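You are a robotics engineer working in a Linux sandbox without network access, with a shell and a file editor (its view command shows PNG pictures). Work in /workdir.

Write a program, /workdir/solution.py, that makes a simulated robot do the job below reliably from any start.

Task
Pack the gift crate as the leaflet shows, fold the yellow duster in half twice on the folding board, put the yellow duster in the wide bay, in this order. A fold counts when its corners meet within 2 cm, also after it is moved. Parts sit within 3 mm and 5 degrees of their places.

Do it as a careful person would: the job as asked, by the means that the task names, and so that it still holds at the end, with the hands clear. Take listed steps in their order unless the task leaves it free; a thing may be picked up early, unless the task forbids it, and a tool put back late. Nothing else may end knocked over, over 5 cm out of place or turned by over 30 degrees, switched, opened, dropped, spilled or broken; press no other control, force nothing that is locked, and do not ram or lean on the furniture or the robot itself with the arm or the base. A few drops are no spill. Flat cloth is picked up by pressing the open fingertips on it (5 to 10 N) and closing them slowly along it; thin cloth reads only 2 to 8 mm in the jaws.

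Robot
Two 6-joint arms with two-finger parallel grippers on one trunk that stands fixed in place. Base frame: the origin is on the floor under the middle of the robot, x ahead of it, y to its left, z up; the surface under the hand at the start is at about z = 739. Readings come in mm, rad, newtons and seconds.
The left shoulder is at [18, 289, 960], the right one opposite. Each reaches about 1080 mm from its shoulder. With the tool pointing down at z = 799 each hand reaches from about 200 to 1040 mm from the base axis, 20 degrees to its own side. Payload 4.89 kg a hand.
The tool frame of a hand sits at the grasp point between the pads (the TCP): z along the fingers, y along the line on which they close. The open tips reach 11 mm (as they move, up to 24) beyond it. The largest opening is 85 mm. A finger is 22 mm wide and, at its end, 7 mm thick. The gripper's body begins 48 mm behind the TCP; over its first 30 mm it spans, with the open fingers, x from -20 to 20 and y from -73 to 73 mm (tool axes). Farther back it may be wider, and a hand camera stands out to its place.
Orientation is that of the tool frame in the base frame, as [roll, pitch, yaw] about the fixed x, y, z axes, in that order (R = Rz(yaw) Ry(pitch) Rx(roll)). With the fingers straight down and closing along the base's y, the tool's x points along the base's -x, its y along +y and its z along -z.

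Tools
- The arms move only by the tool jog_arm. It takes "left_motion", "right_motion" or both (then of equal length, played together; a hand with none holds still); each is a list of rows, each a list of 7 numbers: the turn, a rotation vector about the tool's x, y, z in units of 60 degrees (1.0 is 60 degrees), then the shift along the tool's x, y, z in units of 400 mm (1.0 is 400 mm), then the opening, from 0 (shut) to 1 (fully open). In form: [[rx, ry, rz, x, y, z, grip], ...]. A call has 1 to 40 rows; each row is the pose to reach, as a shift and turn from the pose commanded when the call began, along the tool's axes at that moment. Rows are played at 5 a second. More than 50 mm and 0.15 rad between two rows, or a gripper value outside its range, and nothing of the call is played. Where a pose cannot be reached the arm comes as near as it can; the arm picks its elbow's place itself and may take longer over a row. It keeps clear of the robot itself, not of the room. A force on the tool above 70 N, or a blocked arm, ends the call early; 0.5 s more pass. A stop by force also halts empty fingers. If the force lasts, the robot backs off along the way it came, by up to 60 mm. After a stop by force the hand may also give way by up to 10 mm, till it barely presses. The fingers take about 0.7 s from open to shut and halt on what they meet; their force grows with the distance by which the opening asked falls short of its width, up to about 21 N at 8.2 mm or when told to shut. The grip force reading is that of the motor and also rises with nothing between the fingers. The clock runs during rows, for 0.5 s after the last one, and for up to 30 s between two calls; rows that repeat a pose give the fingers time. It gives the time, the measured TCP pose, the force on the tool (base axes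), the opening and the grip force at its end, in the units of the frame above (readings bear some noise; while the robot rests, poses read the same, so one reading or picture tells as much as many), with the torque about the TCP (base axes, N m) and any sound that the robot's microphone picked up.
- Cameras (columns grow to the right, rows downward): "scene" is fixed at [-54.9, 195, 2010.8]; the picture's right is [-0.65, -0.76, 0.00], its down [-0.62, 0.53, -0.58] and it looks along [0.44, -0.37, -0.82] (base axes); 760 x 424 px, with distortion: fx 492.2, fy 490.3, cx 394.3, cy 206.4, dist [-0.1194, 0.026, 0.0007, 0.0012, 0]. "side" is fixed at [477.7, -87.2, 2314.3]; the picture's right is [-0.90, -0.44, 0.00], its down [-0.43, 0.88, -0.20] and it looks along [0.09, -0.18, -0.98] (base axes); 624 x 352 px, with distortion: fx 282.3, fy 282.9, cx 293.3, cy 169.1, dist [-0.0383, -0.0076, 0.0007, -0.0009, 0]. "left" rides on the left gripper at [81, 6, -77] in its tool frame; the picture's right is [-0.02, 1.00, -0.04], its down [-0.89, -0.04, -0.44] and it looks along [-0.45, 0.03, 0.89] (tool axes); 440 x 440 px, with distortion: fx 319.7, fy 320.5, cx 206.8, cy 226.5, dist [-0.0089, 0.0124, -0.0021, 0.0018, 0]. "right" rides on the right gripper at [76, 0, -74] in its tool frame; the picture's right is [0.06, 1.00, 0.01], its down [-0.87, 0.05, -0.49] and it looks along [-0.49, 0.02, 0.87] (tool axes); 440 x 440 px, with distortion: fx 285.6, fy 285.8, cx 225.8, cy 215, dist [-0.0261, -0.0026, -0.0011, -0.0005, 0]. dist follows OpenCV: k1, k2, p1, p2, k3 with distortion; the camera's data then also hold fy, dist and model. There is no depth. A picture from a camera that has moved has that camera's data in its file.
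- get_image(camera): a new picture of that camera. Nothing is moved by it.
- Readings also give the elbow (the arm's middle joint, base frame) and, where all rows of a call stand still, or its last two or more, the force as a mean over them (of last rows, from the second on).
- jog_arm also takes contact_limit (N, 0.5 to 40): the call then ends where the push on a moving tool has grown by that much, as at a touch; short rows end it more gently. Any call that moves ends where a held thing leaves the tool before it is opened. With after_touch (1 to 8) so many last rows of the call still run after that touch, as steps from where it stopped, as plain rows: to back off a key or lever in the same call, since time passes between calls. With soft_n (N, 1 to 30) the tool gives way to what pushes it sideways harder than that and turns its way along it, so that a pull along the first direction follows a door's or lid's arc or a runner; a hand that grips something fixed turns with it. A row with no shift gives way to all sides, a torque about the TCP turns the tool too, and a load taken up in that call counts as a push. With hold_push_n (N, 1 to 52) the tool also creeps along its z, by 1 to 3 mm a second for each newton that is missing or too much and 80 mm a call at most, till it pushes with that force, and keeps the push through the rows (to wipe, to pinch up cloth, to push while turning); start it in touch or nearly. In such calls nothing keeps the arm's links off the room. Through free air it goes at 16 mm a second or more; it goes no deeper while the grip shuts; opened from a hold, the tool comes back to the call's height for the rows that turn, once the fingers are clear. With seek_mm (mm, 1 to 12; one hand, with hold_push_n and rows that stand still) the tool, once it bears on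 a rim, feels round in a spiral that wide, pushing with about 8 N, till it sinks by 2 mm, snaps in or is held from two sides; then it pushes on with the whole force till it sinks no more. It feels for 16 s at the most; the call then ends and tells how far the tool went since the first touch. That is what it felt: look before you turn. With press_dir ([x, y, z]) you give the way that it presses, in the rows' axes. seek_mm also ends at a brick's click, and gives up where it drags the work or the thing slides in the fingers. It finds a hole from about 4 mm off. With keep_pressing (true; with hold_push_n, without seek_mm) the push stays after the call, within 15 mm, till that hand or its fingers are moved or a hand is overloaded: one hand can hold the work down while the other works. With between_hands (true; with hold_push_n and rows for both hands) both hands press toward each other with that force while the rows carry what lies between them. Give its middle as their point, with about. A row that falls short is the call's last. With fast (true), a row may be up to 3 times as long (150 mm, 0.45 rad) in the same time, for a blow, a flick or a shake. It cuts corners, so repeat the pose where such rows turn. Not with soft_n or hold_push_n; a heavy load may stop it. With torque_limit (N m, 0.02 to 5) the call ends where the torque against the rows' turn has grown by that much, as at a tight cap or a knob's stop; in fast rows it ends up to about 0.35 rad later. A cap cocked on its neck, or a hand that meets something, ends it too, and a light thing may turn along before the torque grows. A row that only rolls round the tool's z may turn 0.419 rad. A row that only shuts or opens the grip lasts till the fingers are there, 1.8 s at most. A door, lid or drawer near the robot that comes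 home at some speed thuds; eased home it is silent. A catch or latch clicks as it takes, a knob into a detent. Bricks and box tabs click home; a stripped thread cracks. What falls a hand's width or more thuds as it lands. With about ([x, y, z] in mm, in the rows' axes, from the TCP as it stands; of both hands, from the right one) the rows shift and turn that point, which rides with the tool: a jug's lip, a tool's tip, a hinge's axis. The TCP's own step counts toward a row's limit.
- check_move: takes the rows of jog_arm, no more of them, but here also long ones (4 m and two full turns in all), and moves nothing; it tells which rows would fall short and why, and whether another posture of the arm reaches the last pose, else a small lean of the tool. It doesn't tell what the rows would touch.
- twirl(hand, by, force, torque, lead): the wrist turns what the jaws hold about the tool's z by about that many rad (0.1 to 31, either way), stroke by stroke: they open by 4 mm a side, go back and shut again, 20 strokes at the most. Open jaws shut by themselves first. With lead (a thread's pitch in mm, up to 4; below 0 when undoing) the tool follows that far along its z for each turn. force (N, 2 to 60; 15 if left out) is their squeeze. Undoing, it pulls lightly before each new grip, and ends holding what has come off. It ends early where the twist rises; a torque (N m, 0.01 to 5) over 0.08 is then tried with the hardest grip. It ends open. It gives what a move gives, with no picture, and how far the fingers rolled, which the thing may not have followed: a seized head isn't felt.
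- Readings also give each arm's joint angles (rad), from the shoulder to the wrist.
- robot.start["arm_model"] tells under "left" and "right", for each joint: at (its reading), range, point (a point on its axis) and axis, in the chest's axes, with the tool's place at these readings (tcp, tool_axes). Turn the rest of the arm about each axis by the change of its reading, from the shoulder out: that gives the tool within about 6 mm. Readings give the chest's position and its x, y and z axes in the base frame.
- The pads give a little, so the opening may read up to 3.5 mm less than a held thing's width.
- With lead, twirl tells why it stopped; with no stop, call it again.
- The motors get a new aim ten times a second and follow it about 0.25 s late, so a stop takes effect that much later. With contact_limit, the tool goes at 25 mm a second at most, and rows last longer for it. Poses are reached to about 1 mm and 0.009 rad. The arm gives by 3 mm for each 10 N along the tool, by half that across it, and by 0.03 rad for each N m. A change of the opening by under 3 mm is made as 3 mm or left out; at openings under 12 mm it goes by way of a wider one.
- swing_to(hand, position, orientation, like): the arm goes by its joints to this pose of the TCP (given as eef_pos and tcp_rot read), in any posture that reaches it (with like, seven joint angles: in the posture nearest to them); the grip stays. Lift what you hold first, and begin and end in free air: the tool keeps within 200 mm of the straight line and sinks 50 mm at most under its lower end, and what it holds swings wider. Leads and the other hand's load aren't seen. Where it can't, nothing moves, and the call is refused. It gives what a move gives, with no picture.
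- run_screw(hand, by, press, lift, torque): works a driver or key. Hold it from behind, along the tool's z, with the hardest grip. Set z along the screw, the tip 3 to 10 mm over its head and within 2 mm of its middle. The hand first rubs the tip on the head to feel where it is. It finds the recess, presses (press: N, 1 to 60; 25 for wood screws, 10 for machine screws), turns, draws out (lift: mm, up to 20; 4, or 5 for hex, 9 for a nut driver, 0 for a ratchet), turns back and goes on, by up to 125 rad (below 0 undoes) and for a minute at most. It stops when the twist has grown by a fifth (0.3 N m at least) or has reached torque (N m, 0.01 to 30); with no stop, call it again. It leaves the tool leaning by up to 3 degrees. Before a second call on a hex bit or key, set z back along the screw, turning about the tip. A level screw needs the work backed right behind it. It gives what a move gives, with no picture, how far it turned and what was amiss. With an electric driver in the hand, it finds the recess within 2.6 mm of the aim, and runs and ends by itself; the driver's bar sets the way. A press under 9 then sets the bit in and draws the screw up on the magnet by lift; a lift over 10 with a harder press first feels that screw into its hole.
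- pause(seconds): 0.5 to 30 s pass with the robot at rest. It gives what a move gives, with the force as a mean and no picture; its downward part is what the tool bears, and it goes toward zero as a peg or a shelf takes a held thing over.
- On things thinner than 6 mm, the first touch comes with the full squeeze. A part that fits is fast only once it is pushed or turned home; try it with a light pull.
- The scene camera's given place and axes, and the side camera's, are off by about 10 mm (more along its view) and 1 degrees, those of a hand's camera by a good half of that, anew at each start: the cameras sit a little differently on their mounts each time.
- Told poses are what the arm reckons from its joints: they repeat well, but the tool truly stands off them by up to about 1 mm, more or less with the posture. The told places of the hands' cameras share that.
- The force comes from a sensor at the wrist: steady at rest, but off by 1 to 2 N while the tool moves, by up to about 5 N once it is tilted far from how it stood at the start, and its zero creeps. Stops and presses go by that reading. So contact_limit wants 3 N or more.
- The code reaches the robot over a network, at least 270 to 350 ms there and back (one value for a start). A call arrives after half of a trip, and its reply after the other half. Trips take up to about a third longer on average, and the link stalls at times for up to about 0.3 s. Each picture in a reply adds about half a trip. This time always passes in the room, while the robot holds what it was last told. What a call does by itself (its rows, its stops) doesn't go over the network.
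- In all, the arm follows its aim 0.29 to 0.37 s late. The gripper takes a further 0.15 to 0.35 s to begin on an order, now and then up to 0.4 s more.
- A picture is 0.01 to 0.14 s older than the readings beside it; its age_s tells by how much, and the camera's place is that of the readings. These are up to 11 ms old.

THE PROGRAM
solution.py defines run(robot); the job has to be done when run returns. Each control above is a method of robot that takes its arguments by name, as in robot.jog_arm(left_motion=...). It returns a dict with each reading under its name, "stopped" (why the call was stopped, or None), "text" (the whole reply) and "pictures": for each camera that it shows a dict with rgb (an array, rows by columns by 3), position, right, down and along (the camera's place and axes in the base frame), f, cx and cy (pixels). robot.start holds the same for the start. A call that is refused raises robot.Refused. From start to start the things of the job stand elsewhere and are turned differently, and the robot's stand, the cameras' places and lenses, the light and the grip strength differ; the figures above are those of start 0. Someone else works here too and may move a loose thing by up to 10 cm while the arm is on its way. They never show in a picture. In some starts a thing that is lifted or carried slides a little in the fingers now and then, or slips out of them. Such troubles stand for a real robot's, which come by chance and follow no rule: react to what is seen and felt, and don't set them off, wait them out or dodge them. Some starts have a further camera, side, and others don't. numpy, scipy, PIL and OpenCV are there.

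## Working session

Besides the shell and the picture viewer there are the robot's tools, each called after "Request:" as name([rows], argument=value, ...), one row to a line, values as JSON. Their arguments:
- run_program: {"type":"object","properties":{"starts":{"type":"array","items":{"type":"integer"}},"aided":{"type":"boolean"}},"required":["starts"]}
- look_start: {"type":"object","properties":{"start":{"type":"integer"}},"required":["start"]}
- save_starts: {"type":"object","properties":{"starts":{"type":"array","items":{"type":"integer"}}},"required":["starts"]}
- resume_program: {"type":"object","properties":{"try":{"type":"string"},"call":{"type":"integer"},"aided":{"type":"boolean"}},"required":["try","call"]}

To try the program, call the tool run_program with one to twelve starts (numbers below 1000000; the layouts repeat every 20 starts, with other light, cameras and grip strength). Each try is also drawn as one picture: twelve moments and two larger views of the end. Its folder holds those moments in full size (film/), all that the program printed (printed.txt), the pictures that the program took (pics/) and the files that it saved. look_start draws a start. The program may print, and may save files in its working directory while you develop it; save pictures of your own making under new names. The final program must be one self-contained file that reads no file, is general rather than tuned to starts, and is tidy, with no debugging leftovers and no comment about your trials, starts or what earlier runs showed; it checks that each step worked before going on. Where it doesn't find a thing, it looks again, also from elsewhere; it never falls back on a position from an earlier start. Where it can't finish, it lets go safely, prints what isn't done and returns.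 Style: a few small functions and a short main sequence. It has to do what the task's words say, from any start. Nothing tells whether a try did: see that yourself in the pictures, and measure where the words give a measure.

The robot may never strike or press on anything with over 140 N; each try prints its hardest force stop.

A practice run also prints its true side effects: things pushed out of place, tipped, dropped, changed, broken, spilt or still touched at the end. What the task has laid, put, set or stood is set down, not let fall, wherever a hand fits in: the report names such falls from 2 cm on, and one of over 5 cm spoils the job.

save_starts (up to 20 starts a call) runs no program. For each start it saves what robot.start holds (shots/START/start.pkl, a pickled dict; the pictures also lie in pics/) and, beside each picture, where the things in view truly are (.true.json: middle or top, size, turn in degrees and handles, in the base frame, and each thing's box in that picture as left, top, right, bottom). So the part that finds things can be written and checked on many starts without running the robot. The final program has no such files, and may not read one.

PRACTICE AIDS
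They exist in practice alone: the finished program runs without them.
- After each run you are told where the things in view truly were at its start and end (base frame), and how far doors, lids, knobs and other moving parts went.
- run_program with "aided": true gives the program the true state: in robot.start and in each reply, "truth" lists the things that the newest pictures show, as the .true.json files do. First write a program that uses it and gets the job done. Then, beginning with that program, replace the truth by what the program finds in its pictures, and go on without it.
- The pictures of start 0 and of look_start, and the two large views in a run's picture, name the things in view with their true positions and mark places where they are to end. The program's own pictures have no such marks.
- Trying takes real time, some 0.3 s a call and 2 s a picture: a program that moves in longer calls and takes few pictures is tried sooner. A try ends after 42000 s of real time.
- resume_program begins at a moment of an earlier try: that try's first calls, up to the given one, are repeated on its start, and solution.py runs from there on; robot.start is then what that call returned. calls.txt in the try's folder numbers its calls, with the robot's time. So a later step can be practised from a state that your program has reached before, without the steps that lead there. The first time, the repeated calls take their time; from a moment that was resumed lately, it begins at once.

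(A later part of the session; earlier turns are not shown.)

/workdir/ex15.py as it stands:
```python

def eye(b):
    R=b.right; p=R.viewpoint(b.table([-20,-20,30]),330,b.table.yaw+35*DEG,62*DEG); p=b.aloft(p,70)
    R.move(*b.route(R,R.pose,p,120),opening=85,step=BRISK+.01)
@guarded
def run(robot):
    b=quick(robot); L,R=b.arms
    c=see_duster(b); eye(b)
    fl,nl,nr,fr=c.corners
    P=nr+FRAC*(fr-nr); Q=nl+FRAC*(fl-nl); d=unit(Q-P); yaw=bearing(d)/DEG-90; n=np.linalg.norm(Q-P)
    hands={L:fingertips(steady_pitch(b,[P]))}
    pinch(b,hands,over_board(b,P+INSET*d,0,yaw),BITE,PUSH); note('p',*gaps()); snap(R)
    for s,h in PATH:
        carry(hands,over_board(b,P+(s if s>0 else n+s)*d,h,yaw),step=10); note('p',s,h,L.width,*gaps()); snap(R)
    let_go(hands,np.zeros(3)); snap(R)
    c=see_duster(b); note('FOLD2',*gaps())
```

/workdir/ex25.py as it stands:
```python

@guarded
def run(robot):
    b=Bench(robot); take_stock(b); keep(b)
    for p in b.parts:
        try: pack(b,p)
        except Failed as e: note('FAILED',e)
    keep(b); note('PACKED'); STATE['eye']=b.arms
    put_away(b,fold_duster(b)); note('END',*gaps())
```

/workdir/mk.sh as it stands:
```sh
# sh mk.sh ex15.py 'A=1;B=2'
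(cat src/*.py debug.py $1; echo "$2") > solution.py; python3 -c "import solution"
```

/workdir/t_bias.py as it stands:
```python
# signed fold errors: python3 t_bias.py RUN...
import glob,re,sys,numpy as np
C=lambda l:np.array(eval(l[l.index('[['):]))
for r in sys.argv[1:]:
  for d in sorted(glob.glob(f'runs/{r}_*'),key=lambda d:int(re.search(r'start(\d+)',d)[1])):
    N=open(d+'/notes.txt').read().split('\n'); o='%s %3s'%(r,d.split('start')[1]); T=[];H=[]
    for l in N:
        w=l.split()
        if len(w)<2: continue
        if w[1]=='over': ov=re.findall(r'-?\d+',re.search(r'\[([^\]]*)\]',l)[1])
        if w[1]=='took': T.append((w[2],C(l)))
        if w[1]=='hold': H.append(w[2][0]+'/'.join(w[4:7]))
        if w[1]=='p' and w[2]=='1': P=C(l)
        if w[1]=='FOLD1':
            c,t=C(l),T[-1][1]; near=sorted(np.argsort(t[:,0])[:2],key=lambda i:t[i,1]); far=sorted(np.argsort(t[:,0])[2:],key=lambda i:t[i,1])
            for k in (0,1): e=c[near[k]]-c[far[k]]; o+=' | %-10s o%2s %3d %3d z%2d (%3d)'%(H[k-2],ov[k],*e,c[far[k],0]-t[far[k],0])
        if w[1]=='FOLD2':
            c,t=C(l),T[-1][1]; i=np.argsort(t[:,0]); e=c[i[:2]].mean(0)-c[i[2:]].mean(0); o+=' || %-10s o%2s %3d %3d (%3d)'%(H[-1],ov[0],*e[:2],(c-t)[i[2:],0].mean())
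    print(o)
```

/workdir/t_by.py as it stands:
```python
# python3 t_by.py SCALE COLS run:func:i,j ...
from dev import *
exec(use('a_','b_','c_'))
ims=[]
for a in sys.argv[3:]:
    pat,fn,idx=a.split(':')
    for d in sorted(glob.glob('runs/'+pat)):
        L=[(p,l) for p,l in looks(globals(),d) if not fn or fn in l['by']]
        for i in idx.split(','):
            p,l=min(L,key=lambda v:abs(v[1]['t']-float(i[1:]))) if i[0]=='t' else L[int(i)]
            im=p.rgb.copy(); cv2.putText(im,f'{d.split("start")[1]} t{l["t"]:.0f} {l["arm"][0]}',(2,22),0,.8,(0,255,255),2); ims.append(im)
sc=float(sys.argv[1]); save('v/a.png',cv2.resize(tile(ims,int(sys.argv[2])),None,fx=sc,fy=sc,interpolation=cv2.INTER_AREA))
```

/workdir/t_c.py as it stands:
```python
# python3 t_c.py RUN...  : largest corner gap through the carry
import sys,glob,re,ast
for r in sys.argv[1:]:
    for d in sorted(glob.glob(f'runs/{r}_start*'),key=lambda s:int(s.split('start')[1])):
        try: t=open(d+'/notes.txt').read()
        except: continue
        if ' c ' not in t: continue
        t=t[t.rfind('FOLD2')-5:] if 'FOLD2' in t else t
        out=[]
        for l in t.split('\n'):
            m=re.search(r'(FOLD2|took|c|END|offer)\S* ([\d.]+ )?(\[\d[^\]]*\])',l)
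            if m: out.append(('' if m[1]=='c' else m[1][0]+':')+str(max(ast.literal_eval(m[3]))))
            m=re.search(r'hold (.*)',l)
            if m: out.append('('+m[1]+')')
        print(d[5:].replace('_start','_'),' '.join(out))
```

```bash
cd /workdir && sh mk.sh ex25.py ''
```

```text
(no output)
```

Request:
run_program(starts=[62,83,44,45,49,50,73,34,35,36,39,41], aided=true)

```text
start 62: the program ran to its end; ended at 1180 s after 588 calls; force stops 0; side effects: none; picture: runs/072_start62/film.png
truly, at the start (base frame, mm): long pale divider middle [713.0, 52.0, 764.0], turned -77.0 degrees; short dark divider middle [648.0, 41.0, 764.0], turned -76.0 degrees; long pale divider middle [746.0, 60.0, 764.0], turned -77.0 degrees; short dark divider middle [683.0, 36.0, 764.0], turned -77.0 degrees; name board middle [614.0, 38.0, 764.0], turned -74.0 degrees; feed bottle middle [501.0, 56.0, 783.0], turned -84.0 degrees; twine spool middle [497.0, -128.0, 771.0], turned -44.0 degrees; oil bottle middle [430.0, 38.0, 783.0], turned 61.0 degrees; seedling pot middle [576.0, -70.0, 771.0], turned -84.0 degrees; wax jar middle [527.0, -1.0, 770.0], turned 102.0 degrees; seedling pot middle [448.0, -63.0, 771.0], turned -60.0 degrees; yellow duster middle [439.0, 507.0, 761.0], its own corners [[501.0, 590.0, 759.0], [524.0, 527.0, 752.0], [342.0, 417.0, 746.0], [409.0, 580.0, 754.0]], 34% lying open; folding board top [462.0, 516.0, 745.0], turned -77.0 degrees; wide bay top [468.0, 241.0, 746.0], turned -83.0 degrees; gift crate middle [524.0, 248.0, 763.0], turned -83.0 degrees; wooden pot middle [888.0, -220.0, 1208.0], turned -74.0 degrees
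truly, at the end (base frame, mm): long pale divider middle [610.0, 260.0, 765.0], turned -83.0 degrees; short dark divider middle [602.0, 286.0, 765.0], turned 7.0 degrees; long pale divider middle [555.0, 253.0, 765.0], turned -82.0 degrees; short dark divider middle [610.0, 233.0, 765.0], turned 7.0 degrees; name board middle [388.0, 231.0, 765.0], turned -82.0 degrees; feed bottle middle [632.0, 316.0, 788.0], turned -45.0 degrees; twine spool middle [638.0, 263.0, 777.0], turned -5.0 degrees; oil bottle middle [646.0, 209.0, 788.0], turned 85.0 degrees; seedling pot middle [589.0, 202.0, 776.0], turned -83.0 degrees; wax jar middle [583.0, 256.0, 776.0], turned 81.0 degrees; seedling pot middle [575.0, 308.0, 776.0], turned -82.0 degrees; yellow duster middle [470.0, 238.0, 751.0], its own corners [[404.0, 295.0, 746.0], [413.0, 295.0, 747.0], [401.0, 297.0, 752.0], [389.0, 264.0, 746.0]], 28% lying open; folding board top [462.0, 516.0, 745.0], turned -77.0 degrees; wide bay top [468.0, 241.0, 746.0], turned -83.0 degrees; gift crate middle [524.0, 248.0, 763.0], turned -83.0 degrees; leaflet middle [842.0, 306.0, 881.0], turned -84.0 degrees

start 83: the program ran to its end; ended at 1103 s after 561 calls; force stops 0; side effects: none; picture: runs/072_start83/film.png
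truly, at the start (base frame, mm): long pale divider middle [584.0, -97.0, 767.0], turned -84.0 degrees; short dark divider middle [616.0, -94.0, 767.0], turned -84.0 degrees; long pale divider middle [712.0, -84.0, 767.0], turned -84.0 degrees; short dark divider middle [648.0, -90.0, 767.0], turned -84.0 degrees; name board middle [680.0, -87.0, 767.0], turned -84.0 degrees; feed bottle middle [511.0, -72.0, 785.0], turned -146.0 degrees; twine spool middle [452.0, -74.0, 774.0], turned -22.0 degrees; oil bottle middle [380.0, -57.0, 785.0], turned 131.0 degrees; seedling pot middle [538.0, -181.0, 773.0], turned 64.0 degrees; wax jar middle [444.0, -208.0, 773.0], turned 36.0 degrees; seedling pot middle [389.0, -124.0, 773.0], turned 104.0 degrees; yellow duster middle [515.0, 427.0, 766.0], its own corners [[591.0, 508.0, 758.0], [596.0, 433.0, 765.0], [417.0, 363.0, 749.0], [501.0, 491.0, 772.0]], 31% lying open; folding board top [493.0, 406.0, 749.0], turned -84.0 degrees; wide bay top [455.0, 139.0, 749.0], turned -94.0 degrees; gift crate middle [510.0, 136.0, 766.0], turned -94.0 degrees; leaflet middle [857.0, 157.0, 883.0], turned -76.0 degrees
truly, at the end (base frame, mm): long pale divider middle [539.0, 134.0, 768.0], turned -93.0 degrees; short dark divider middle [591.0, 157.0, 768.0], turned -3.0 degrees; long pale divider middle [594.0, 132.0, 768.0], turned -93.0 degrees; short dark divider middle [589.0, 105.0, 768.0], turned -3.0 degrees; name board middle [376.0, 143.0, 768.0], turned -93.0 degrees; feed bottle middle [624.0, 182.0, 791.0], turned -112.0 degrees; twine spool middle [622.0, 129.0, 779.0], turned -1.0 degrees; oil bottle middle [618.0, 76.0, 791.0], turned 152.0 degrees; seedling pot middle [563.0, 79.0, 779.0], turned -3.0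 degrees; wax jar middle [566.0, 133.0, 778.0], turned 87.0 degrees; seedling pot middle [569.0, 185.0, 779.0], turned 87.0 degrees; yellow duster middle [448.0, 145.0, 753.0], its own corners [[382.0, 195.0, 772.0], [386.0, 192.0, 750.0], [382.0, 195.0, 764.0], [382.0, 198.0, 770.0]], 26% lying open; folding board top [493.0, 406.0, 749.0], turned -84.0 degrees; wide bay top [455.0, 139.0, 749.0], turned -93.0 degrees; gift crate middle [510.0, 136.0, 766.0], turned -93.0 degrees; leaflet middle [857.0, 157.0, 883.0], turned -76.0 degrees

start 44: the program ran to its end; ended at 1460 s after 724 calls; force stops 0; side effects: none; picture: runs/072_start44/film.png
truly, at the start (base frame, mm): long pale divider middle [699.0, -271.0, 759.0], turned -95.0 degrees; short dark divider middle [629.0, -265.0, 759.0], turned -95.0 degrees; long pale divider middle [733.0, -274.0, 759.0], turned -95.0 degrees; short dark divider middle [664.0, -268.0, 759.0], turned -95.0 degrees; name board middle [594.0, -262.0, 759.0], turned -95.0 degrees; feed bottle middle [400.0, -287.0, 779.0], turned -174.0 degrees; twine spool middle [466.0, -256.0, 767.0], turned 39.0 degrees; oil bottle middle [462.0, -157.0, 779.0], turned -11.0 degrees; seedling pot middle [537.0, -362.0, 766.0], turned 163.0 degrees; wax jar middle [406.0, -360.0, 766.0], turned 40.0 degrees; seedling pot middle [540.0, -190.0, 766.0], turned 90.0 degrees; yellow duster middle [600.0, 210.0, 755.0], its own corners [[700.0, 288.0, 756.0], [686.0, 236.0, 746.0], [499.0, 153.0, 740.0], [564.0, 276.0, 757.0]], 31% lying open; folding board top [603.0, 249.0, 739.0], turned -95.0 degrees; wide bay top [507.0, -22.0, 740.0], turned -108.0 degrees; gift crate middle [563.0, -41.0, 758.0], turned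 -108.0 degrees; leaflet middle [917.0, -73.0, 875.0], turned -85.0 degrees
truly, at the end (base frame, mm): long pale divider middle [650.0, -70.0, 760.0], turned -108.0 degrees; short dark divider middle [638.0, -95.0, 760.0], turned -18.0 degrees; long pale divider middle [594.0, -51.0, 760.0], turned -108.0 degrees; short dark divider middle [655.0, -42.0, 760.0], turned -18.0 degrees; name board middle [425.0, 3.0, 760.0], turned 72.0 degrees; feed bottle middle [695.0, -24.0, 785.0], turned -142.0 degrees; twine spool middle [678.0, -79.0, 773.0], turned 42.0 degrees; oil bottle middle [660.0, -132.0, 785.0], turned 6.0 degrees; seedling pot middle [604.0, -116.0, 772.0], turned 162.0 degrees; wax jar middle [623.0, -60.0, 772.0], turned 11.0 degrees; seedling pot middle [639.0, -6.0, 772.0], turned 72.0 degrees; yellow duster middle [504.0, -28.0, 746.0], its own corners [[456.0, 49.0, 742.0], [446.0, 26.0, 748.0], [463.0, 49.0, 741.0], [461.0, 47.0, 741.0]], 27% lying open; folding board top [603.0, 249.0, 739.0], turned -95.0 degrees; wide bay top [507.0, -23.0, 740.0], turned -108.0 degrees; gift crate middle [563.0, -42.0, 758.0], turned -108.0 degrees; leaflet middle [917.0, -73.0, 875.0], turned -85.0 degrees

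start 45: the program ran to its end; ended at 1164 s after 563 calls; force stops 0; side effects: none; picture: runs/072_start45/film.png
truly, at the start (base frame, mm): long pale divider middle [789.0, -17.0, 760.0], turned -80.0 degrees; short dark divider middle [718.0, -24.0, 760.0], turned -80.0 degrees; long pale divider middle [824.0, -5.0, 760.0], turned -80.0 degrees; short dark divider middle [753.0, -18.0, 760.0], turned -80.0 degrees; name board middle [680.0, -22.0, 760.0], turned -80.0 degrees; feed bottle middle [535.0, -170.0, 780.0], turned -139.0 degrees; twine spool middle [580.0, 24.0, 767.0], turned 9.0 degrees; oil bottle middle [595.0, -165.0, 780.0], turned -175.0 degrees; seedling pot middle [743.0, -145.0, 767.0], turned 96.0 degrees; wax jar middle [497.0, -94.0, 766.0], turned 161.0 degrees; seedling pot middle [489.0, 10.0, 767.0], turned 162.0 degrees; yellow duster middle [531.0, 472.0, 757.0], its own corners [[613.0, 557.0, 755.0], [616.0, 509.0, 742.0], [429.0, 402.0, 740.0], [528.0, 534.0, 749.0]], 31% lying open; folding board top [560.0, 465.0, 739.0], turned -80.0 degrees; wide bay top [527.0, 184.0, 740.0], turned -80.0 degrees; gift crate middle [588.0, 195.0, 759.0], turned -80.0 degrees
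truly, at the end (base frame, mm): long pale divider middle [680.0, 211.0, 761.0], turned -80.0 degrees; short dark divider middle [670.0, 239.0, 761.0], turned 10.0 degrees; long pale divider middle [620.0, 201.0, 761.0], turned -80.0 degrees; short dark divider middle [681.0, 183.0, 761.0], turned 10.0 degrees; name board middle [439.0, 168.0, 761.0], turned -79.0 degrees; feed bottle middle [699.0, 274.0, 786.0], turned -109.0 degrees; twine spool middle [711.0, 216.0, 774.0], turned 24.0 degrees; oil bottle middle [720.0, 158.0, 786.0], turned -146.0 degrees; seedling pot middle [660.0, 148.0, 773.0], turned 100.0 degrees; wax jar middle [649.0, 206.0, 773.0], turned 143.0 degrees; seedling pot middle [639.0, 263.0, 773.0], turned -170.0 degrees; yellow duster middle [525.0, 180.0, 744.0], its own corners [[450.0, 222.0, 741.0], [459.0, 229.0, 741.0], [446.0, 226.0, 743.0], [441.0, 203.0, 746.0]], 27% lying open; folding board top [560.0, 465.0, 739.0], turned -80.0 degrees; wide bay top [527.0, 184.0, 740.0], turned -80.0 degrees; gift crate middle [587.0, 195.0, 759.0], turned -80.0 degrees; leaflet middle [978.0, 197.0, 872.0], turned -81.0 degrees

start 49: the program ran to its end; ended at 1077 s after 546 calls; force stops 0; side effects: none; picture: runs/072_start49/film.png
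truly, at the start (base frame, mm): long pale divider middle [815.0, 8.0, 759.0], turned -76.0 degrees; short dark divider middle [750.0, -8.0, 759.0], turned -76.0 degrees; long pale divider middle [848.0, 17.0, 759.0], turned -76.0 degrees; short dark divider middle [782.0, 0.0, 759.0], turned -76.0 degrees; name board middle [718.0, -20.0, 759.0], turned -74.0 degrees; feed bottle middle [556.0, 21.0, 779.0], turned -100.0 degrees; twine spool middle [654.0, 51.0, 766.0], turned -46.0 degrees; oil bottle middle [523.0, -22.0, 779.0], turned 119.0 degrees; seedling pot middle [662.0, -104.0, 766.0], turned 113.0 degrees; wax jar middle [618.0, -32.0, 765.0], turned 8.0 degrees; seedling pot middle [596.0, -119.0, 766.0], turned -68.0 degrees; yellow duster middle [552.0, 456.0, 755.0], its own corners [[612.0, 560.0, 754.0], [643.0, 504.0, 740.0], [478.0, 364.0, 740.0], [450.0, 503.0, 740.0]], 38% lying open; folding board top [560.0, 471.0, 740.0], turned -76.0 degrees; wide bay top [567.0, 201.0, 741.0], turned -73.0 degrees; gift crate middle [622.0, 218.0, 758.0], turned -73.0 degrees
truly, at the end (base frame, mm): long pale divider middle [707.0, 244.0, 760.0], turned -73.0 degrees; short dark divider middle [695.0, 269.0, 760.0], turned 17.0 degrees; long pale divider middle [652.0, 227.0, 760.0], turned -73.0 degrees; short dark divider middle [711.0, 217.0, 760.0], turned 17.0 degrees; name board middle [486.0, 177.0, 760.0], turned -73.0 degrees; feed bottle middle [718.0, 307.0, 784.0], turned -66.0 degrees; twine spool middle [734.0, 253.0, 772.0], turned -27.0 degrees; oil bottle middle [751.0, 201.0, 784.0], turned 137.0 degrees; seedling pot middle [663.0, 288.0, 772.0], turned -163.0 degrees; wax jar middle [679.0, 235.0, 771.0], turned -3.0 degrees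; seedling pot middle [696.0, 184.0, 772.0], turned -72.0 degrees; yellow duster middle [561.0, 198.0, 743.0], its own corners [[481.0, 224.0, 741.0], [482.0, 226.0, 742.0], [478.0, 234.0, 743.0], [481.0, 222.0, 744.0]], 27% lying open; folding board top [560.0, 471.0, 740.0], turned -76.0 degrees; wide bay top [567.0, 201.0, 741.0], turned -73.0 degrees; gift crate middle [622.0, 218.0, 758.0], turned -73.0 degrees; leaflet middle [982.0, 222.0, 859.0], turned -73.0 degrees

start 50: the program ran to its end; ended at 1090 s after 556 calls; force stops 0; side effects: none; picture: runs/072_start50/film.png
truly, at the start (base frame, mm): long pale divider middle [535.0, -217.0, 762.0], turned 81.0 degrees; short dark divider middle [570.0, -222.0, 762.0], turned -99.0 degrees; long pale divider middle [673.0, -239.0, 762.0], turned -99.0 degrees; short dark divider middle [604.0, -228.0, 762.0], turned -99.0 degrees; name board middle [641.0, -220.0, 762.0], turned 79.0 degrees; feed bottle middle [380.0, -97.0, 782.0], turned 4.0 degrees; twine spool middle [505.0, -143.0, 770.0], turned 154.0 degrees; oil bottle middle [458.0, -302.0, 782.0], turned -77.0 degrees; seedling pot middle [581.0, -352.0, 769.0], turned 101.0 degrees; wax jar middle [460.0, -198.0, 769.0], turned 68.0 degrees; seedling pot middle [381.0, -197.0, 769.0], turned 110.0 degrees; yellow duster middle [583.0, 302.0, 760.0], its own corners [[636.0, 367.0, 743.0], [676.0, 305.0, 747.0], [487.0, 250.0, 743.0], [546.0, 374.0, 743.0]], 30% lying open; folding board top [582.0, 292.0, 742.0], turned -99.0 degrees; wide bay top [468.0, 24.0, 743.0], turned -92.0 degrees; wooden pot middle [695.0, -551.0, 1210.0], turned -97.0 degrees; gift crate middle [527.0, 23.0, 761.0], turned -92.0 degrees
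truly, at the end (base frame, mm): long pale divider middle [619.0, 21.0, 763.0], turned 88.0 degrees; short dark divider middle [617.0, 48.0, 763.0], turned -2.0 degrees; long pale divider middle [560.0, 23.0, 763.0], turned -92.0 degrees; short dark divider middle [614.0, -8.0, 763.0], turned -2.0 degrees; name board middle [383.0, 27.0, 763.0], turned 88.0 degrees; feed bottle middle [651.0, 76.0, 788.0], turned 26.0 degrees; twine spool middle [649.0, 20.0, 776.0], turned 176.0 degrees; oil bottle middle [647.0, -38.0, 788.0], turned -55.0 degrees; seedling pot middle [588.0, -35.0, 775.0], turned 88.0 degrees; wax jar middle [590.0, 20.0, 775.0], turned 60.0 degrees; seedling pot middle [591.0, 77.0, 775.0], turned 178.0 degrees; yellow duster middle [467.0, 30.0, 749.0], its own corners [[402.0, 97.0, 744.0], [403.0, 87.0, 754.0], [401.0, 78.0, 755.0], [404.0, 73.0, 756.0]], 27% lying open; folding board top [582.0, 292.0, 742.0], turned -99.0 degrees; wide bay top [469.0, 25.0, 743.0], turned -92.0 degrees; gift crate middle [528.0, 23.0, 761.0], turned -92.0 degrees; leaflet middle [896.0, -88.0, 870.0], turned -98.0 degrees

start 73: the program ran to its end; ended at 1248 s after 623 calls; force stops 0; side effects: none; picture: runs/072_start73/film.png
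truly, at the start (base frame, mm): long pale divider middle [829.0, 63.0, 772.0], turned -77.0 degrees; short dark divider middle [761.0, 48.0, 772.0], turned -77.0 degrees; long pale divider middle [727.0, 40.0, 772.0], turned 103.0 degrees; short dark divider middle [795.0, 56.0, 772.0], turned -77.0 degrees; name board middle [863.0, 71.0, 772.0], turned 103.0 degrees; feed bottle middle [584.0, -3.0, 792.0], turned 75.0 degrees; twine spool middle [658.0, -40.0, 780.0], turned 153.0 degrees; oil bottle middle [597.0, -100.0, 792.0], turned 27.0 degrees; seedling pot middle [533.0, -33.0, 779.0], turned -76.0 degrees; wax jar middle [559.0, 80.0, 779.0], turned -110.0 degrees; seedling pot middle [660.0, 96.0, 779.0], turned 20.0 degrees; yellow duster middle [571.0, 527.0, 769.0], its own corners [[622.0, 634.0, 770.0], [665.0, 566.0, 757.0], [501.0, 420.0, 753.0], [473.0, 575.0, 753.0]], 37% lying open; folding board top [583.0, 531.0, 752.0], turned -77.0 degrees; wide bay top [562.0, 227.0, 753.0], turned -79.0 degrees; gift crate middle [621.0, 238.0, 771.0], turned -79.0 degrees
truly, at the end (base frame, mm): long pale divider middle [654.0, 245.0, 773.0], turned -79.0 degrees; short dark divider middle [714.0, 228.0, 773.0], turned 11.0 degrees; long pale divider middle [712.0, 257.0, 773.0], turned 101.0 degrees; short dark divider middle [703.0, 284.0, 773.0], turned 11.0 degrees; name board middle [480.0, 211.0, 773.0], turned 101.0 degrees; feed bottle middle [730.0, 319.0, 798.0], turned 104.0 degrees; twine spool middle [740.0, 263.0, 786.0], turned -179.0 degrees; oil bottle middle [751.0, 207.0, 798.0], turned 57.0 degrees; seedling pot middle [671.0, 306.0, 785.0], turned 11.0 degrees; wax jar middle [683.0, 250.0, 785.0], turned -142.0 degrees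; seedling pot middle [694.0, 196.0, 785.0], turned 11.0 degrees; yellow duster middle [565.0, 215.0, 758.0], its own corners [[495.0, 266.0, 755.0], [494.0, 264.0, 755.0], [485.0, 259.0, 759.0], [498.0, 262.0, 754.0]], 27% lying open; folding board top [583.0, 531.0, 752.0], turned -77.0 degrees; wide bay top [564.0, 228.0, 753.0], turned -79.0 degrees; gift crate middle [622.0, 239.0, 771.0], turned -79.0 degrees; leaflet middle [977.0, 222.0, 887.0], turned -72.0 degrees

start 34: the program ran to its end; ended at 1058 s after 552 calls; force stops 0; side effects: none; picture: runs/072_start34/film.png
truly, at the start (base frame, mm): long pale divider middle [785.0, -79.0, 776.0], turned -86.0 degrees; short dark divider middle [713.0, -75.0, 776.0], turned -84.0 degrees; long pale divider middle [751.0, -88.0, 776.0], turned 97.0 degrees; short dark divider middle [820.0, -64.0, 776.0], turned 96.0 degrees; name board middle [677.0, -78.0, 776.0], turned -84.0 degrees; feed bottle middle [514.0, -119.0, 796.0], turned -104.0 degrees; twine spool middle [600.0, -24.0, 783.0], turned -82.0 degrees; oil bottle middle [497.0, -200.0, 796.0], turned 105.0 degrees; seedling pot middle [617.0, -189.0, 783.0], turned -56.0 degrees; wax jar middle [510.0, -30.0, 782.0], turned -107.0 degrees; seedling pot middle [606.0, -104.0, 783.0], turned -79.0 degrees; yellow duster middle [613.0, 396.0, 772.0], its own corners [[679.0, 491.0, 769.0], [695.0, 417.0, 769.0], [538.0, 304.0, 755.0], [510.0, 427.0, 755.0]], 33% lying open; folding board top [595.0, 426.0, 755.0], turned -84.0 degrees; wide bay top [555.0, 130.0, 756.0], turned -90.0 degrees; gift crate middle [616.0, 130.0, 775.0], turned -90.0 degrees; leaflet middle [955.0, 153.0, 876.0], turned -88.0 degrees
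truly, at the end (base frame, mm): long pale divider middle [710.0, 131.0, 777.0], turned -90.0 degrees; short dark divider middle [706.0, 161.0, 777.0], turned 1.0 degrees; long pale divider middle [649.0, 130.0, 777.0], turned 90.0 degrees; short dark divider middle [706.0, 102.0, 777.0], turned 0.0 degrees; name board middle [465.0, 128.0, 777.0], turned -89.0 degrees; feed bottle middle [740.0, 190.0, 802.0], turned -79.0 degrees; twine spool middle [741.0, 131.0, 790.0], turned -72.0 degrees; oil bottle middle [742.0, 71.0, 802.0], turned 130.0 degrees; seedling pot middle [679.0, 72.0, 789.0], turned 0.0 degrees; wax jar middle [679.0, 130.0, 789.0], turned -128.0 degrees; seedling pot middle [678.0, 189.0, 789.0], turned -90.0 degrees; yellow duster middle [547.0, 137.0, 759.0], its own corners [[480.0, 184.0, 757.0], [478.0, 184.0, 758.0], [473.0, 190.0, 759.0], [475.0, 187.0, 760.0]], 26% lying open; folding board top [595.0, 426.0, 755.0], turned -84.0 degrees; wide bay top [554.0, 129.0, 756.0], turned -89.0 degrees; gift crate middle [615.0, 130.0, 775.0], turned -89.0 degrees; leaflet middle [955.0, 153.0, 876.0], turned -88.0 degrees

start 35: the program ran to its end; ended at 1178 s after 580 calls; force stops 0; side effects: none; picture: runs/072_start35/film.png
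truly, at the start (base frame, mm): long pale divider middle [698.0, -301.0, 770.0], turned 85.0 degrees; short dark divider middle [768.0, -306.0, 770.0], turned 85.0 degrees; long pale divider middle [627.0, -286.0, 770.0], turned -95.0 degrees; short dark divider middle [733.0, -294.0, 770.0], turned 85.0 degrees; name board middle [662.0, -298.0, 770.0], turned 85.0 degrees; feed bottle middle [703.0, -430.0, 790.0], turned 36.0 degrees; twine spool middle [447.0, -239.0, 778.0], turned 125.0 degrees; oil bottle middle [426.0, -344.0, 790.0], turned -72.0 degrees; seedling pot middle [564.0, -397.0, 777.0], turned -113.0 degrees; wax jar middle [534.0, -313.0, 777.0], turned -73.0 degrees; seedling pot middle [553.0, -202.0, 777.0], turned 85.0 degrees; yellow duster middle [627.0, 192.0, 766.0], its own corners [[680.0, 297.0, 766.0], [702.0, 228.0, 767.0], [557.0, 103.0, 750.0], [537.0, 246.0, 751.0]], 34% lying open; folding board top [637.0, 216.0, 750.0], turned -95.0 degrees; wide bay top [534.0, -64.0, 751.0], turned -92.0 degrees; gift crate middle [594.0, -67.0, 769.0], turned -92.0 degrees
truly, at the end (base frame, mm): long pale divider middle [688.0, -70.0, 771.0], turned 88.0 degrees; short dark divider middle [682.0, -98.0, 771.0], turned -1.0 degrees; long pale divider middle [627.0, -69.0, 771.0], turned -92.0 degrees; short dark divider middle [684.0, -41.0, 771.0], turned -2.0 degrees; name board middle [448.0, -61.0, 771.0], turned 88.0 degrees; feed bottle middle [718.0, -13.0, 796.0], turned 129.0 degrees; twine spool middle [719.0, -71.0, 784.0], turned 128.0 degrees; oil bottle middle [716.0, -128.0, 796.0], turned -54.0 degrees; seedling pot middle [655.0, -127.0, 783.0], turned -92.0 degrees; wax jar middle [657.0, -68.0, 783.0], turned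 -10.0 degrees; seedling pot middle [658.0, -11.0, 783.0], turned 88.0 degrees; yellow duster middle [534.0, -64.0, 754.0], its own corners [[472.0, -7.0, 751.0], [471.0, -8.0, 752.0], [468.0, -3.0, 753.0], [470.0, -6.0, 754.0]], 26% lying open; folding board top [637.0, 216.0, 750.0], turned -95.0 degrees; wide bay top [535.0, -64.0, 751.0], turned -92.0 degrees; gift crate middle [596.0, -66.0, 769.0], turned -92.0 degrees; leaflet middle [981.0, -130.0, 884.0], turned -95.0 degrees

start 36: the program ran to its end; ended at 1025 s after 542 calls; force stops 0; side effects: none; picture: runs/072_start36/film.png
truly, at the start (base frame, mm): long pale divider middle [654.0, -365.0, 756.0], turned -97.0 degrees; short dark divider middle [584.0, -356.0, 756.0], turned -97.0 degrees; long pale divider middle [689.0, -369.0, 756.0], turned -97.0 degrees; short dark divider middle [551.0, -342.0, 756.0], turned 82.0 degrees; name board middle [619.0, -360.0, 756.0], turned 83.0 degrees; feed bottle middle [376.0, -310.0, 776.0], turned -155.0 degrees; twine spool middle [460.0, -279.0, 764.0], turned -144.0 degrees; oil bottle middle [750.0, -435.0, 776.0], turned -111.0 degrees; seedling pot middle [488.0, -374.0, 763.0], turned 30.0 degrees; wax jar middle [379.0, -426.0, 763.0], turned -175.0 degrees; seedling pot middle [407.0, -368.0, 763.0], turned 59.0 degrees; yellow duster middle [565.0, 167.0, 753.0], its own corners [[657.0, 207.0, 741.0], [653.0, 130.0, 748.0], [440.0, 138.0, 736.0], [592.0, 225.0, 747.0]], 31% lying open; folding board top [582.0, 159.0, 736.0], turned -97.0 degrees; wide bay top [459.0, -123.0, 737.0], turned -101.0 degrees; gift crate middle [518.0, -135.0, 755.0], turned -101.0 degrees; leaflet middle [881.0, -173.0, 859.0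], turned -103.0 degrees
truly, at the end (base frame, mm): long pale divider middle [608.0, -150.0, 757.0], turned -101.0 degrees; short dark divider middle [610.0, -122.0, 757.0], turned -10.0 degrees; long pale divider middle [550.0, -139.0, 757.0], turned -101.0 degrees; short dark divider middle [598.0, -178.0, 757.0], turned -11.0 degrees; name board middle [373.0, -107.0, 757.0], turned 79.0 degrees; feed bottle middle [649.0, -99.0, 782.0], turned -129.0 degrees; twine spool middle [637.0, -157.0, 770.0], turned -148.0 degrees; oil bottle middle [626.0, -212.0, 782.0], turned -100.0 degrees; seedling pot middle [568.0, -202.0, 769.0], turned -10.0 degrees; wax jar middle [579.0, -145.0, 769.0], turned -88.0 degrees; seedling pot middle [589.0, -89.0, 769.0], turned -10.0 degrees; yellow duster middle [457.0, -127.0, 743.0], its own corners [[408.0, -53.0, 737.0], [415.0, -58.0, 740.0], [411.0, -54.0, 745.0], [384.0, -81.0, 737.0]], 27% lying open; folding board top [582.0, 159.0, 736.0], turned -97.0 degrees; wide bay top [459.0, -123.0, 737.0], turned -101.0 degrees; gift crate middle [518.0, -134.0, 755.0], turned -101.0 degrees; leaflet middle [881.0, -173.0, 859.0], turned -103.0 degrees

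start 39: the program ran to its end; ended at 1092 s after 560 calls; force stops 0; side effects: none; picture: runs/072_start39/film.png
truly, at the start (base frame, mm): long pale divider middle [810.0, -266.0, 755.0], turned -92.0 degrees; short dark divider middle [740.0, -271.0, 755.0], turned -91.0 degrees; long pale divider middle [844.0, -254.0, 755.0], turned -91.0 degrees; short dark divider middle [775.0, -271.0, 755.0], turned -91.0 degrees; name board middle [705.0, -270.0, 755.0], turned -91.0 degrees; feed bottle middle [519.0, -257.0, 775.0], turned 136.0 degrees; twine spool middle [609.0, -166.0, 763.0], turned -139.0 degrees; oil bottle middle [626.0, -239.0, 775.0], turned -83.0 degrees; seedling pot middle [738.0, -385.0, 762.0], turned -152.0 degrees; wax jar middle [662.0, -353.0, 762.0], turned -65.0 degrees; seedling pot middle [573.0, -313.0, 762.0], turned 152.0 degrees; yellow duster middle [656.0, 215.0, 751.0], its own corners [[744.0, 301.0, 750.0], [744.0, 229.0, 745.0], [563.0, 155.0, 736.0], [555.0, 273.0, 736.0]], 35% lying open; folding board top [679.0, 240.0, 736.0], turned -91.0 degrees; wide bay top [589.0, -32.0, 736.0], turned -99.0 degrees; gift crate middle [648.0, -41.0, 754.0], turned -99.0 degrees
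truly, at the end (base frame, mm): long pale divider middle [679.0, -45.0, 756.0], turned -99.0 degrees; short dark divider middle [728.0, -82.0, 756.0], turned -9.0 degrees; long pale divider middle [737.0, -55.0, 756.0], turned -99.0 degrees; short dark divider middle [738.0, -26.0, 756.0], turned -9.0 degrees; name board middle [504.0, -19.0, 756.0], turned -99.0 degrees; feed bottle middle [774.0, -3.0, 781.0], turned 159.0 degrees; twine spool middle [766.0, -58.0, 769.0], turned -177.0 degrees; oil bottle middle [757.0, -115.0, 781.0], turned -76.0 degrees; seedling pot middle [699.0, -106.0, 768.0], turned -9.0 degrees; wax jar middle [708.0, -50.0, 768.0], turned -12.0 degrees; seedling pot middle [717.0, 6.0, 768.0], turned 172.0 degrees; yellow duster middle [586.0, -44.0, 742.0], its own corners [[527.0, 17.0, 737.0], [537.0, 15.0, 738.0], [526.0, 24.0, 739.0], [525.0, 18.0, 739.0]], 27% lying open; folding board top [679.0, 240.0, 736.0], turned -91.0 degrees; wide bay top [589.0, -32.0, 736.0], turned -99.0 degrees; gift crate middle [648.0, -41.0, 754.0], turned -99.0 degrees; leaflet middle [1007.0, -42.0, 858.0], turned -92.0 degrees

start 41: the program ran to its end; ended at 1061 s after 529 calls; force stops 0; side effects: none; picture: runs/072_start41/film.png
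truly, at the start (base frame, mm): long pale divider middle [660.0, -335.0, 758.0], turned 84.0 degrees; short dark divider middle [696.0, -339.0, 758.0], turned -96.0 degrees; long pale divider middle [802.0, -350.0, 758.0], turned -96.0 degrees; short dark divider middle [732.0, -340.0, 758.0], turned -96.0 degrees; name board middle [765.0, -360.0, 758.0], turned 85.0 degrees; feed bottle middle [448.0, -367.0, 778.0], turned 140.0 degrees; twine spool middle [586.0, -232.0, 765.0], turned 16.0 degrees; oil bottle middle [496.0, -266.0, 778.0], turned -174.0 degrees; seedling pot middle [570.0, -386.0, 765.0], turned 165.0 degrees; wax jar middle [691.0, -457.0, 764.0], turned -82.0 degrees; seedling pot middle [563.0, -304.0, 765.0], turned -123.0 degrees; yellow duster middle [664.0, 200.0, 754.0], its own corners [[719.0, 267.0, 738.0], [750.0, 199.0, 753.0], [563.0, 125.0, 738.0], [652.0, 275.0, 750.0]], 32% lying open; folding board top [681.0, 175.0, 737.0], turned -96.0 degrees; wide bay top [586.0, -89.0, 738.0], turned -96.0 degrees; wooden pot middle [839.0, -661.0, 1201.0], turned -94.0 degrees; gift crate middle [646.0, -96.0, 757.0], turned -96.0 degrees
truly, at the end (base frame, mm): long pale divider middle [739.0, -106.0, 759.0], turned 84.0 degrees; short dark divider middle [732.0, -134.0, 759.0], turned -6.0 degrees; long pale divider middle [679.0, -100.0, 759.0], turned -96.0 degrees; short dark divider middle [737.0, -76.0, 759.0], turned -6.0 degrees; name board middle [500.0, -81.0, 759.0], turned 84.0 degrees; feed bottle middle [776.0, -52.0, 784.0], turned 170.0 degrees; twine spool middle [768.0, -109.0, 771.0], turned 16.0 degrees; oil bottle middle [763.0, -166.0, 784.0], turned -173.0 degrees; seedling pot middle [703.0, -161.0,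 771.0], turned 174.0 degrees; wax jar middle [708.0, -103.0, 770.0], turned 23.0 degrees; seedling pot middle [715.0, -46.0, 771.0], turned -96.0 degrees; yellow duster middle [591.0, -93.0, 743.0], its own corners [[528.0, -32.0, 739.0], [542.0, -33.0, 740.0], [536.0, -29.0, 741.0], [526.0, -30.0, 742.0]], 26% lying open; folding board top [681.0, 175.0, 737.0], turned -96.0 degrees; wide bay top [586.0, -90.0, 738.0], turned -96.0 degrees; gift crate middle [647.0, -96.0, 757.0], turned -96.0 degrees; leaflet middle [980.0, -166.0, 859.0], turned -91.0 degrees
```

```bash
cd /workdir; python3 t_c.py 072; python3 t_bias.py 072; grep -l -E "left the tool.*(pick|carry|pack|place|lift)|FAILED|CRASH" runs/072*/notes.txt; python3 t_by.py 0.6 4 '072_start*::-1'
```

```text
072_34 F:13 (right -70 25 15 48 21) t:11 12 12 12 12 12 11 12 12 12 21 32 8 9 E:9
072_35 F:11 (right -73 25 15 48 -14) t:11 10 11 10 11 11 11 12 10 11 11 11 5 5 E:5
072_36 F:15 (right -75 0 0 48 -12) t:34 36 36 37 38 38 39 38 39 38 38 38 38 39 E:39
072_39 F:18 (right -72 25 0 56 -19) t:17 17 17 16 16 16 16 17 16 14 14 13 13 14 E:14
072_41 F:15 (right -69 25 0 56 -29) t:15 15 15 14 15 15 14 14 15 15 17 16 16 16 E:16
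072_44 F:23 (right -74 15 0 40 -3) t:27 32 31 32 30 27 28 27 30 37 45 23 29 29 E:29
072_45 F:14 (right -75 25 15 40 38) t:19 33 35 36 36 37 39 38 40 41 36 31 33 32 E:32
072_49 F:13 (right -69 25 15 40 43) t:13 13 13 13 13 13 13 12 13 14 17 13 12 11 E:12
072_50 F:11 (right -70 15 15 48 -6) t:12 19 19 19 18 18 19 18 20 20 27 28 27 28 E:26
072_62 F:9 (right -67 25 0 30 50) t:18 35 35 37 37 38 37 37 46 46 50 47 36 41 E:39
072_73 F:11 (right -72 25 0 48 112) t:12 11 12 13 13 13 13 16 17 18 25 15 14 14 E:14
072_83 F:21 (right -74 25 15 40 3) t:21 20 19 19 15 16 17 16 14 15 19 17 27 22 E:22
072  34 | r30/0/40   o17   6   8 z 2 (  5) | l45/0/56   o13   4   7 z 1 (  3) || l45/0/56   o16   4   3 (  8)
072  35 | r30/0/40   o12   5   2 z 1 (  9) | l45/0/56   o30   4   0 z 3 (  1) || r30/15/40  o18   7   1 (  2)
072  36 | r0/0/48    o19  -8   7 z 5 ( 17) | l55/15/56  o19  -9   3 z 1 (  5) || r0/0/48    o19  -1   1 (  4)
072  39 | r30/0/56   o26  -2  11 z 6 (  6) | l45/0/56   o18  -1   9 z 1 (  7) || l55/30/56  o17  12   0 (  5)
072  41 | r30/0/56   o19 -15   1 z 3 ( 13) | l45/0/56   o11  -6  -5 z 3 (-13) || r30/15/56  o17   6   2 (  9)
072  44 | r15/0/40   o17   6   8 z 0 (  3) | l45/0/56   o23   0  11 z 4 (  2) || r30/15/40  o19  -7   9 (  4)
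072  45 | r30/15/40  o21  -7   7 z10 ( 29) | l45/0/56   o 9  -4   7 z 2 (  6) || l45/0/56   o16   4   3 (  9)
072  49 | r45/30/56  o18   3   9 z 3 ( 11) | l45/0/56   o14  -1  10 z 1 (  1) || l55/15/56  o15   4   2 (  5)
072  50 | r0/0/48    o15   8  16 z 3 ( 12) | l45/0/56   o18   8   3 z 1 (  0) || l45/0/56   o22  -1   6 (  4)
072  62 | r15/0/40   o13  -5   3 z 7 (  5) | l55/15/56  o21   4   0 z 1 (  2) || l45/0/56   o18   1   0 ( 11)
072  73 | r30/0/48   o24   1  -3 z 5 (  3) | l45/0/56   o18  -7  -6 z 5 ( 11) || l45/0/56   o17   4   2 ( -2)
072  83 | r30/15/40  o12  11   0 z 1 (  3) | l45/0/56   o18  -1  -1 z 1 (  4) || r30/15/40  o18  18   4 (  0)
runs/072_start83/notes.txt
```

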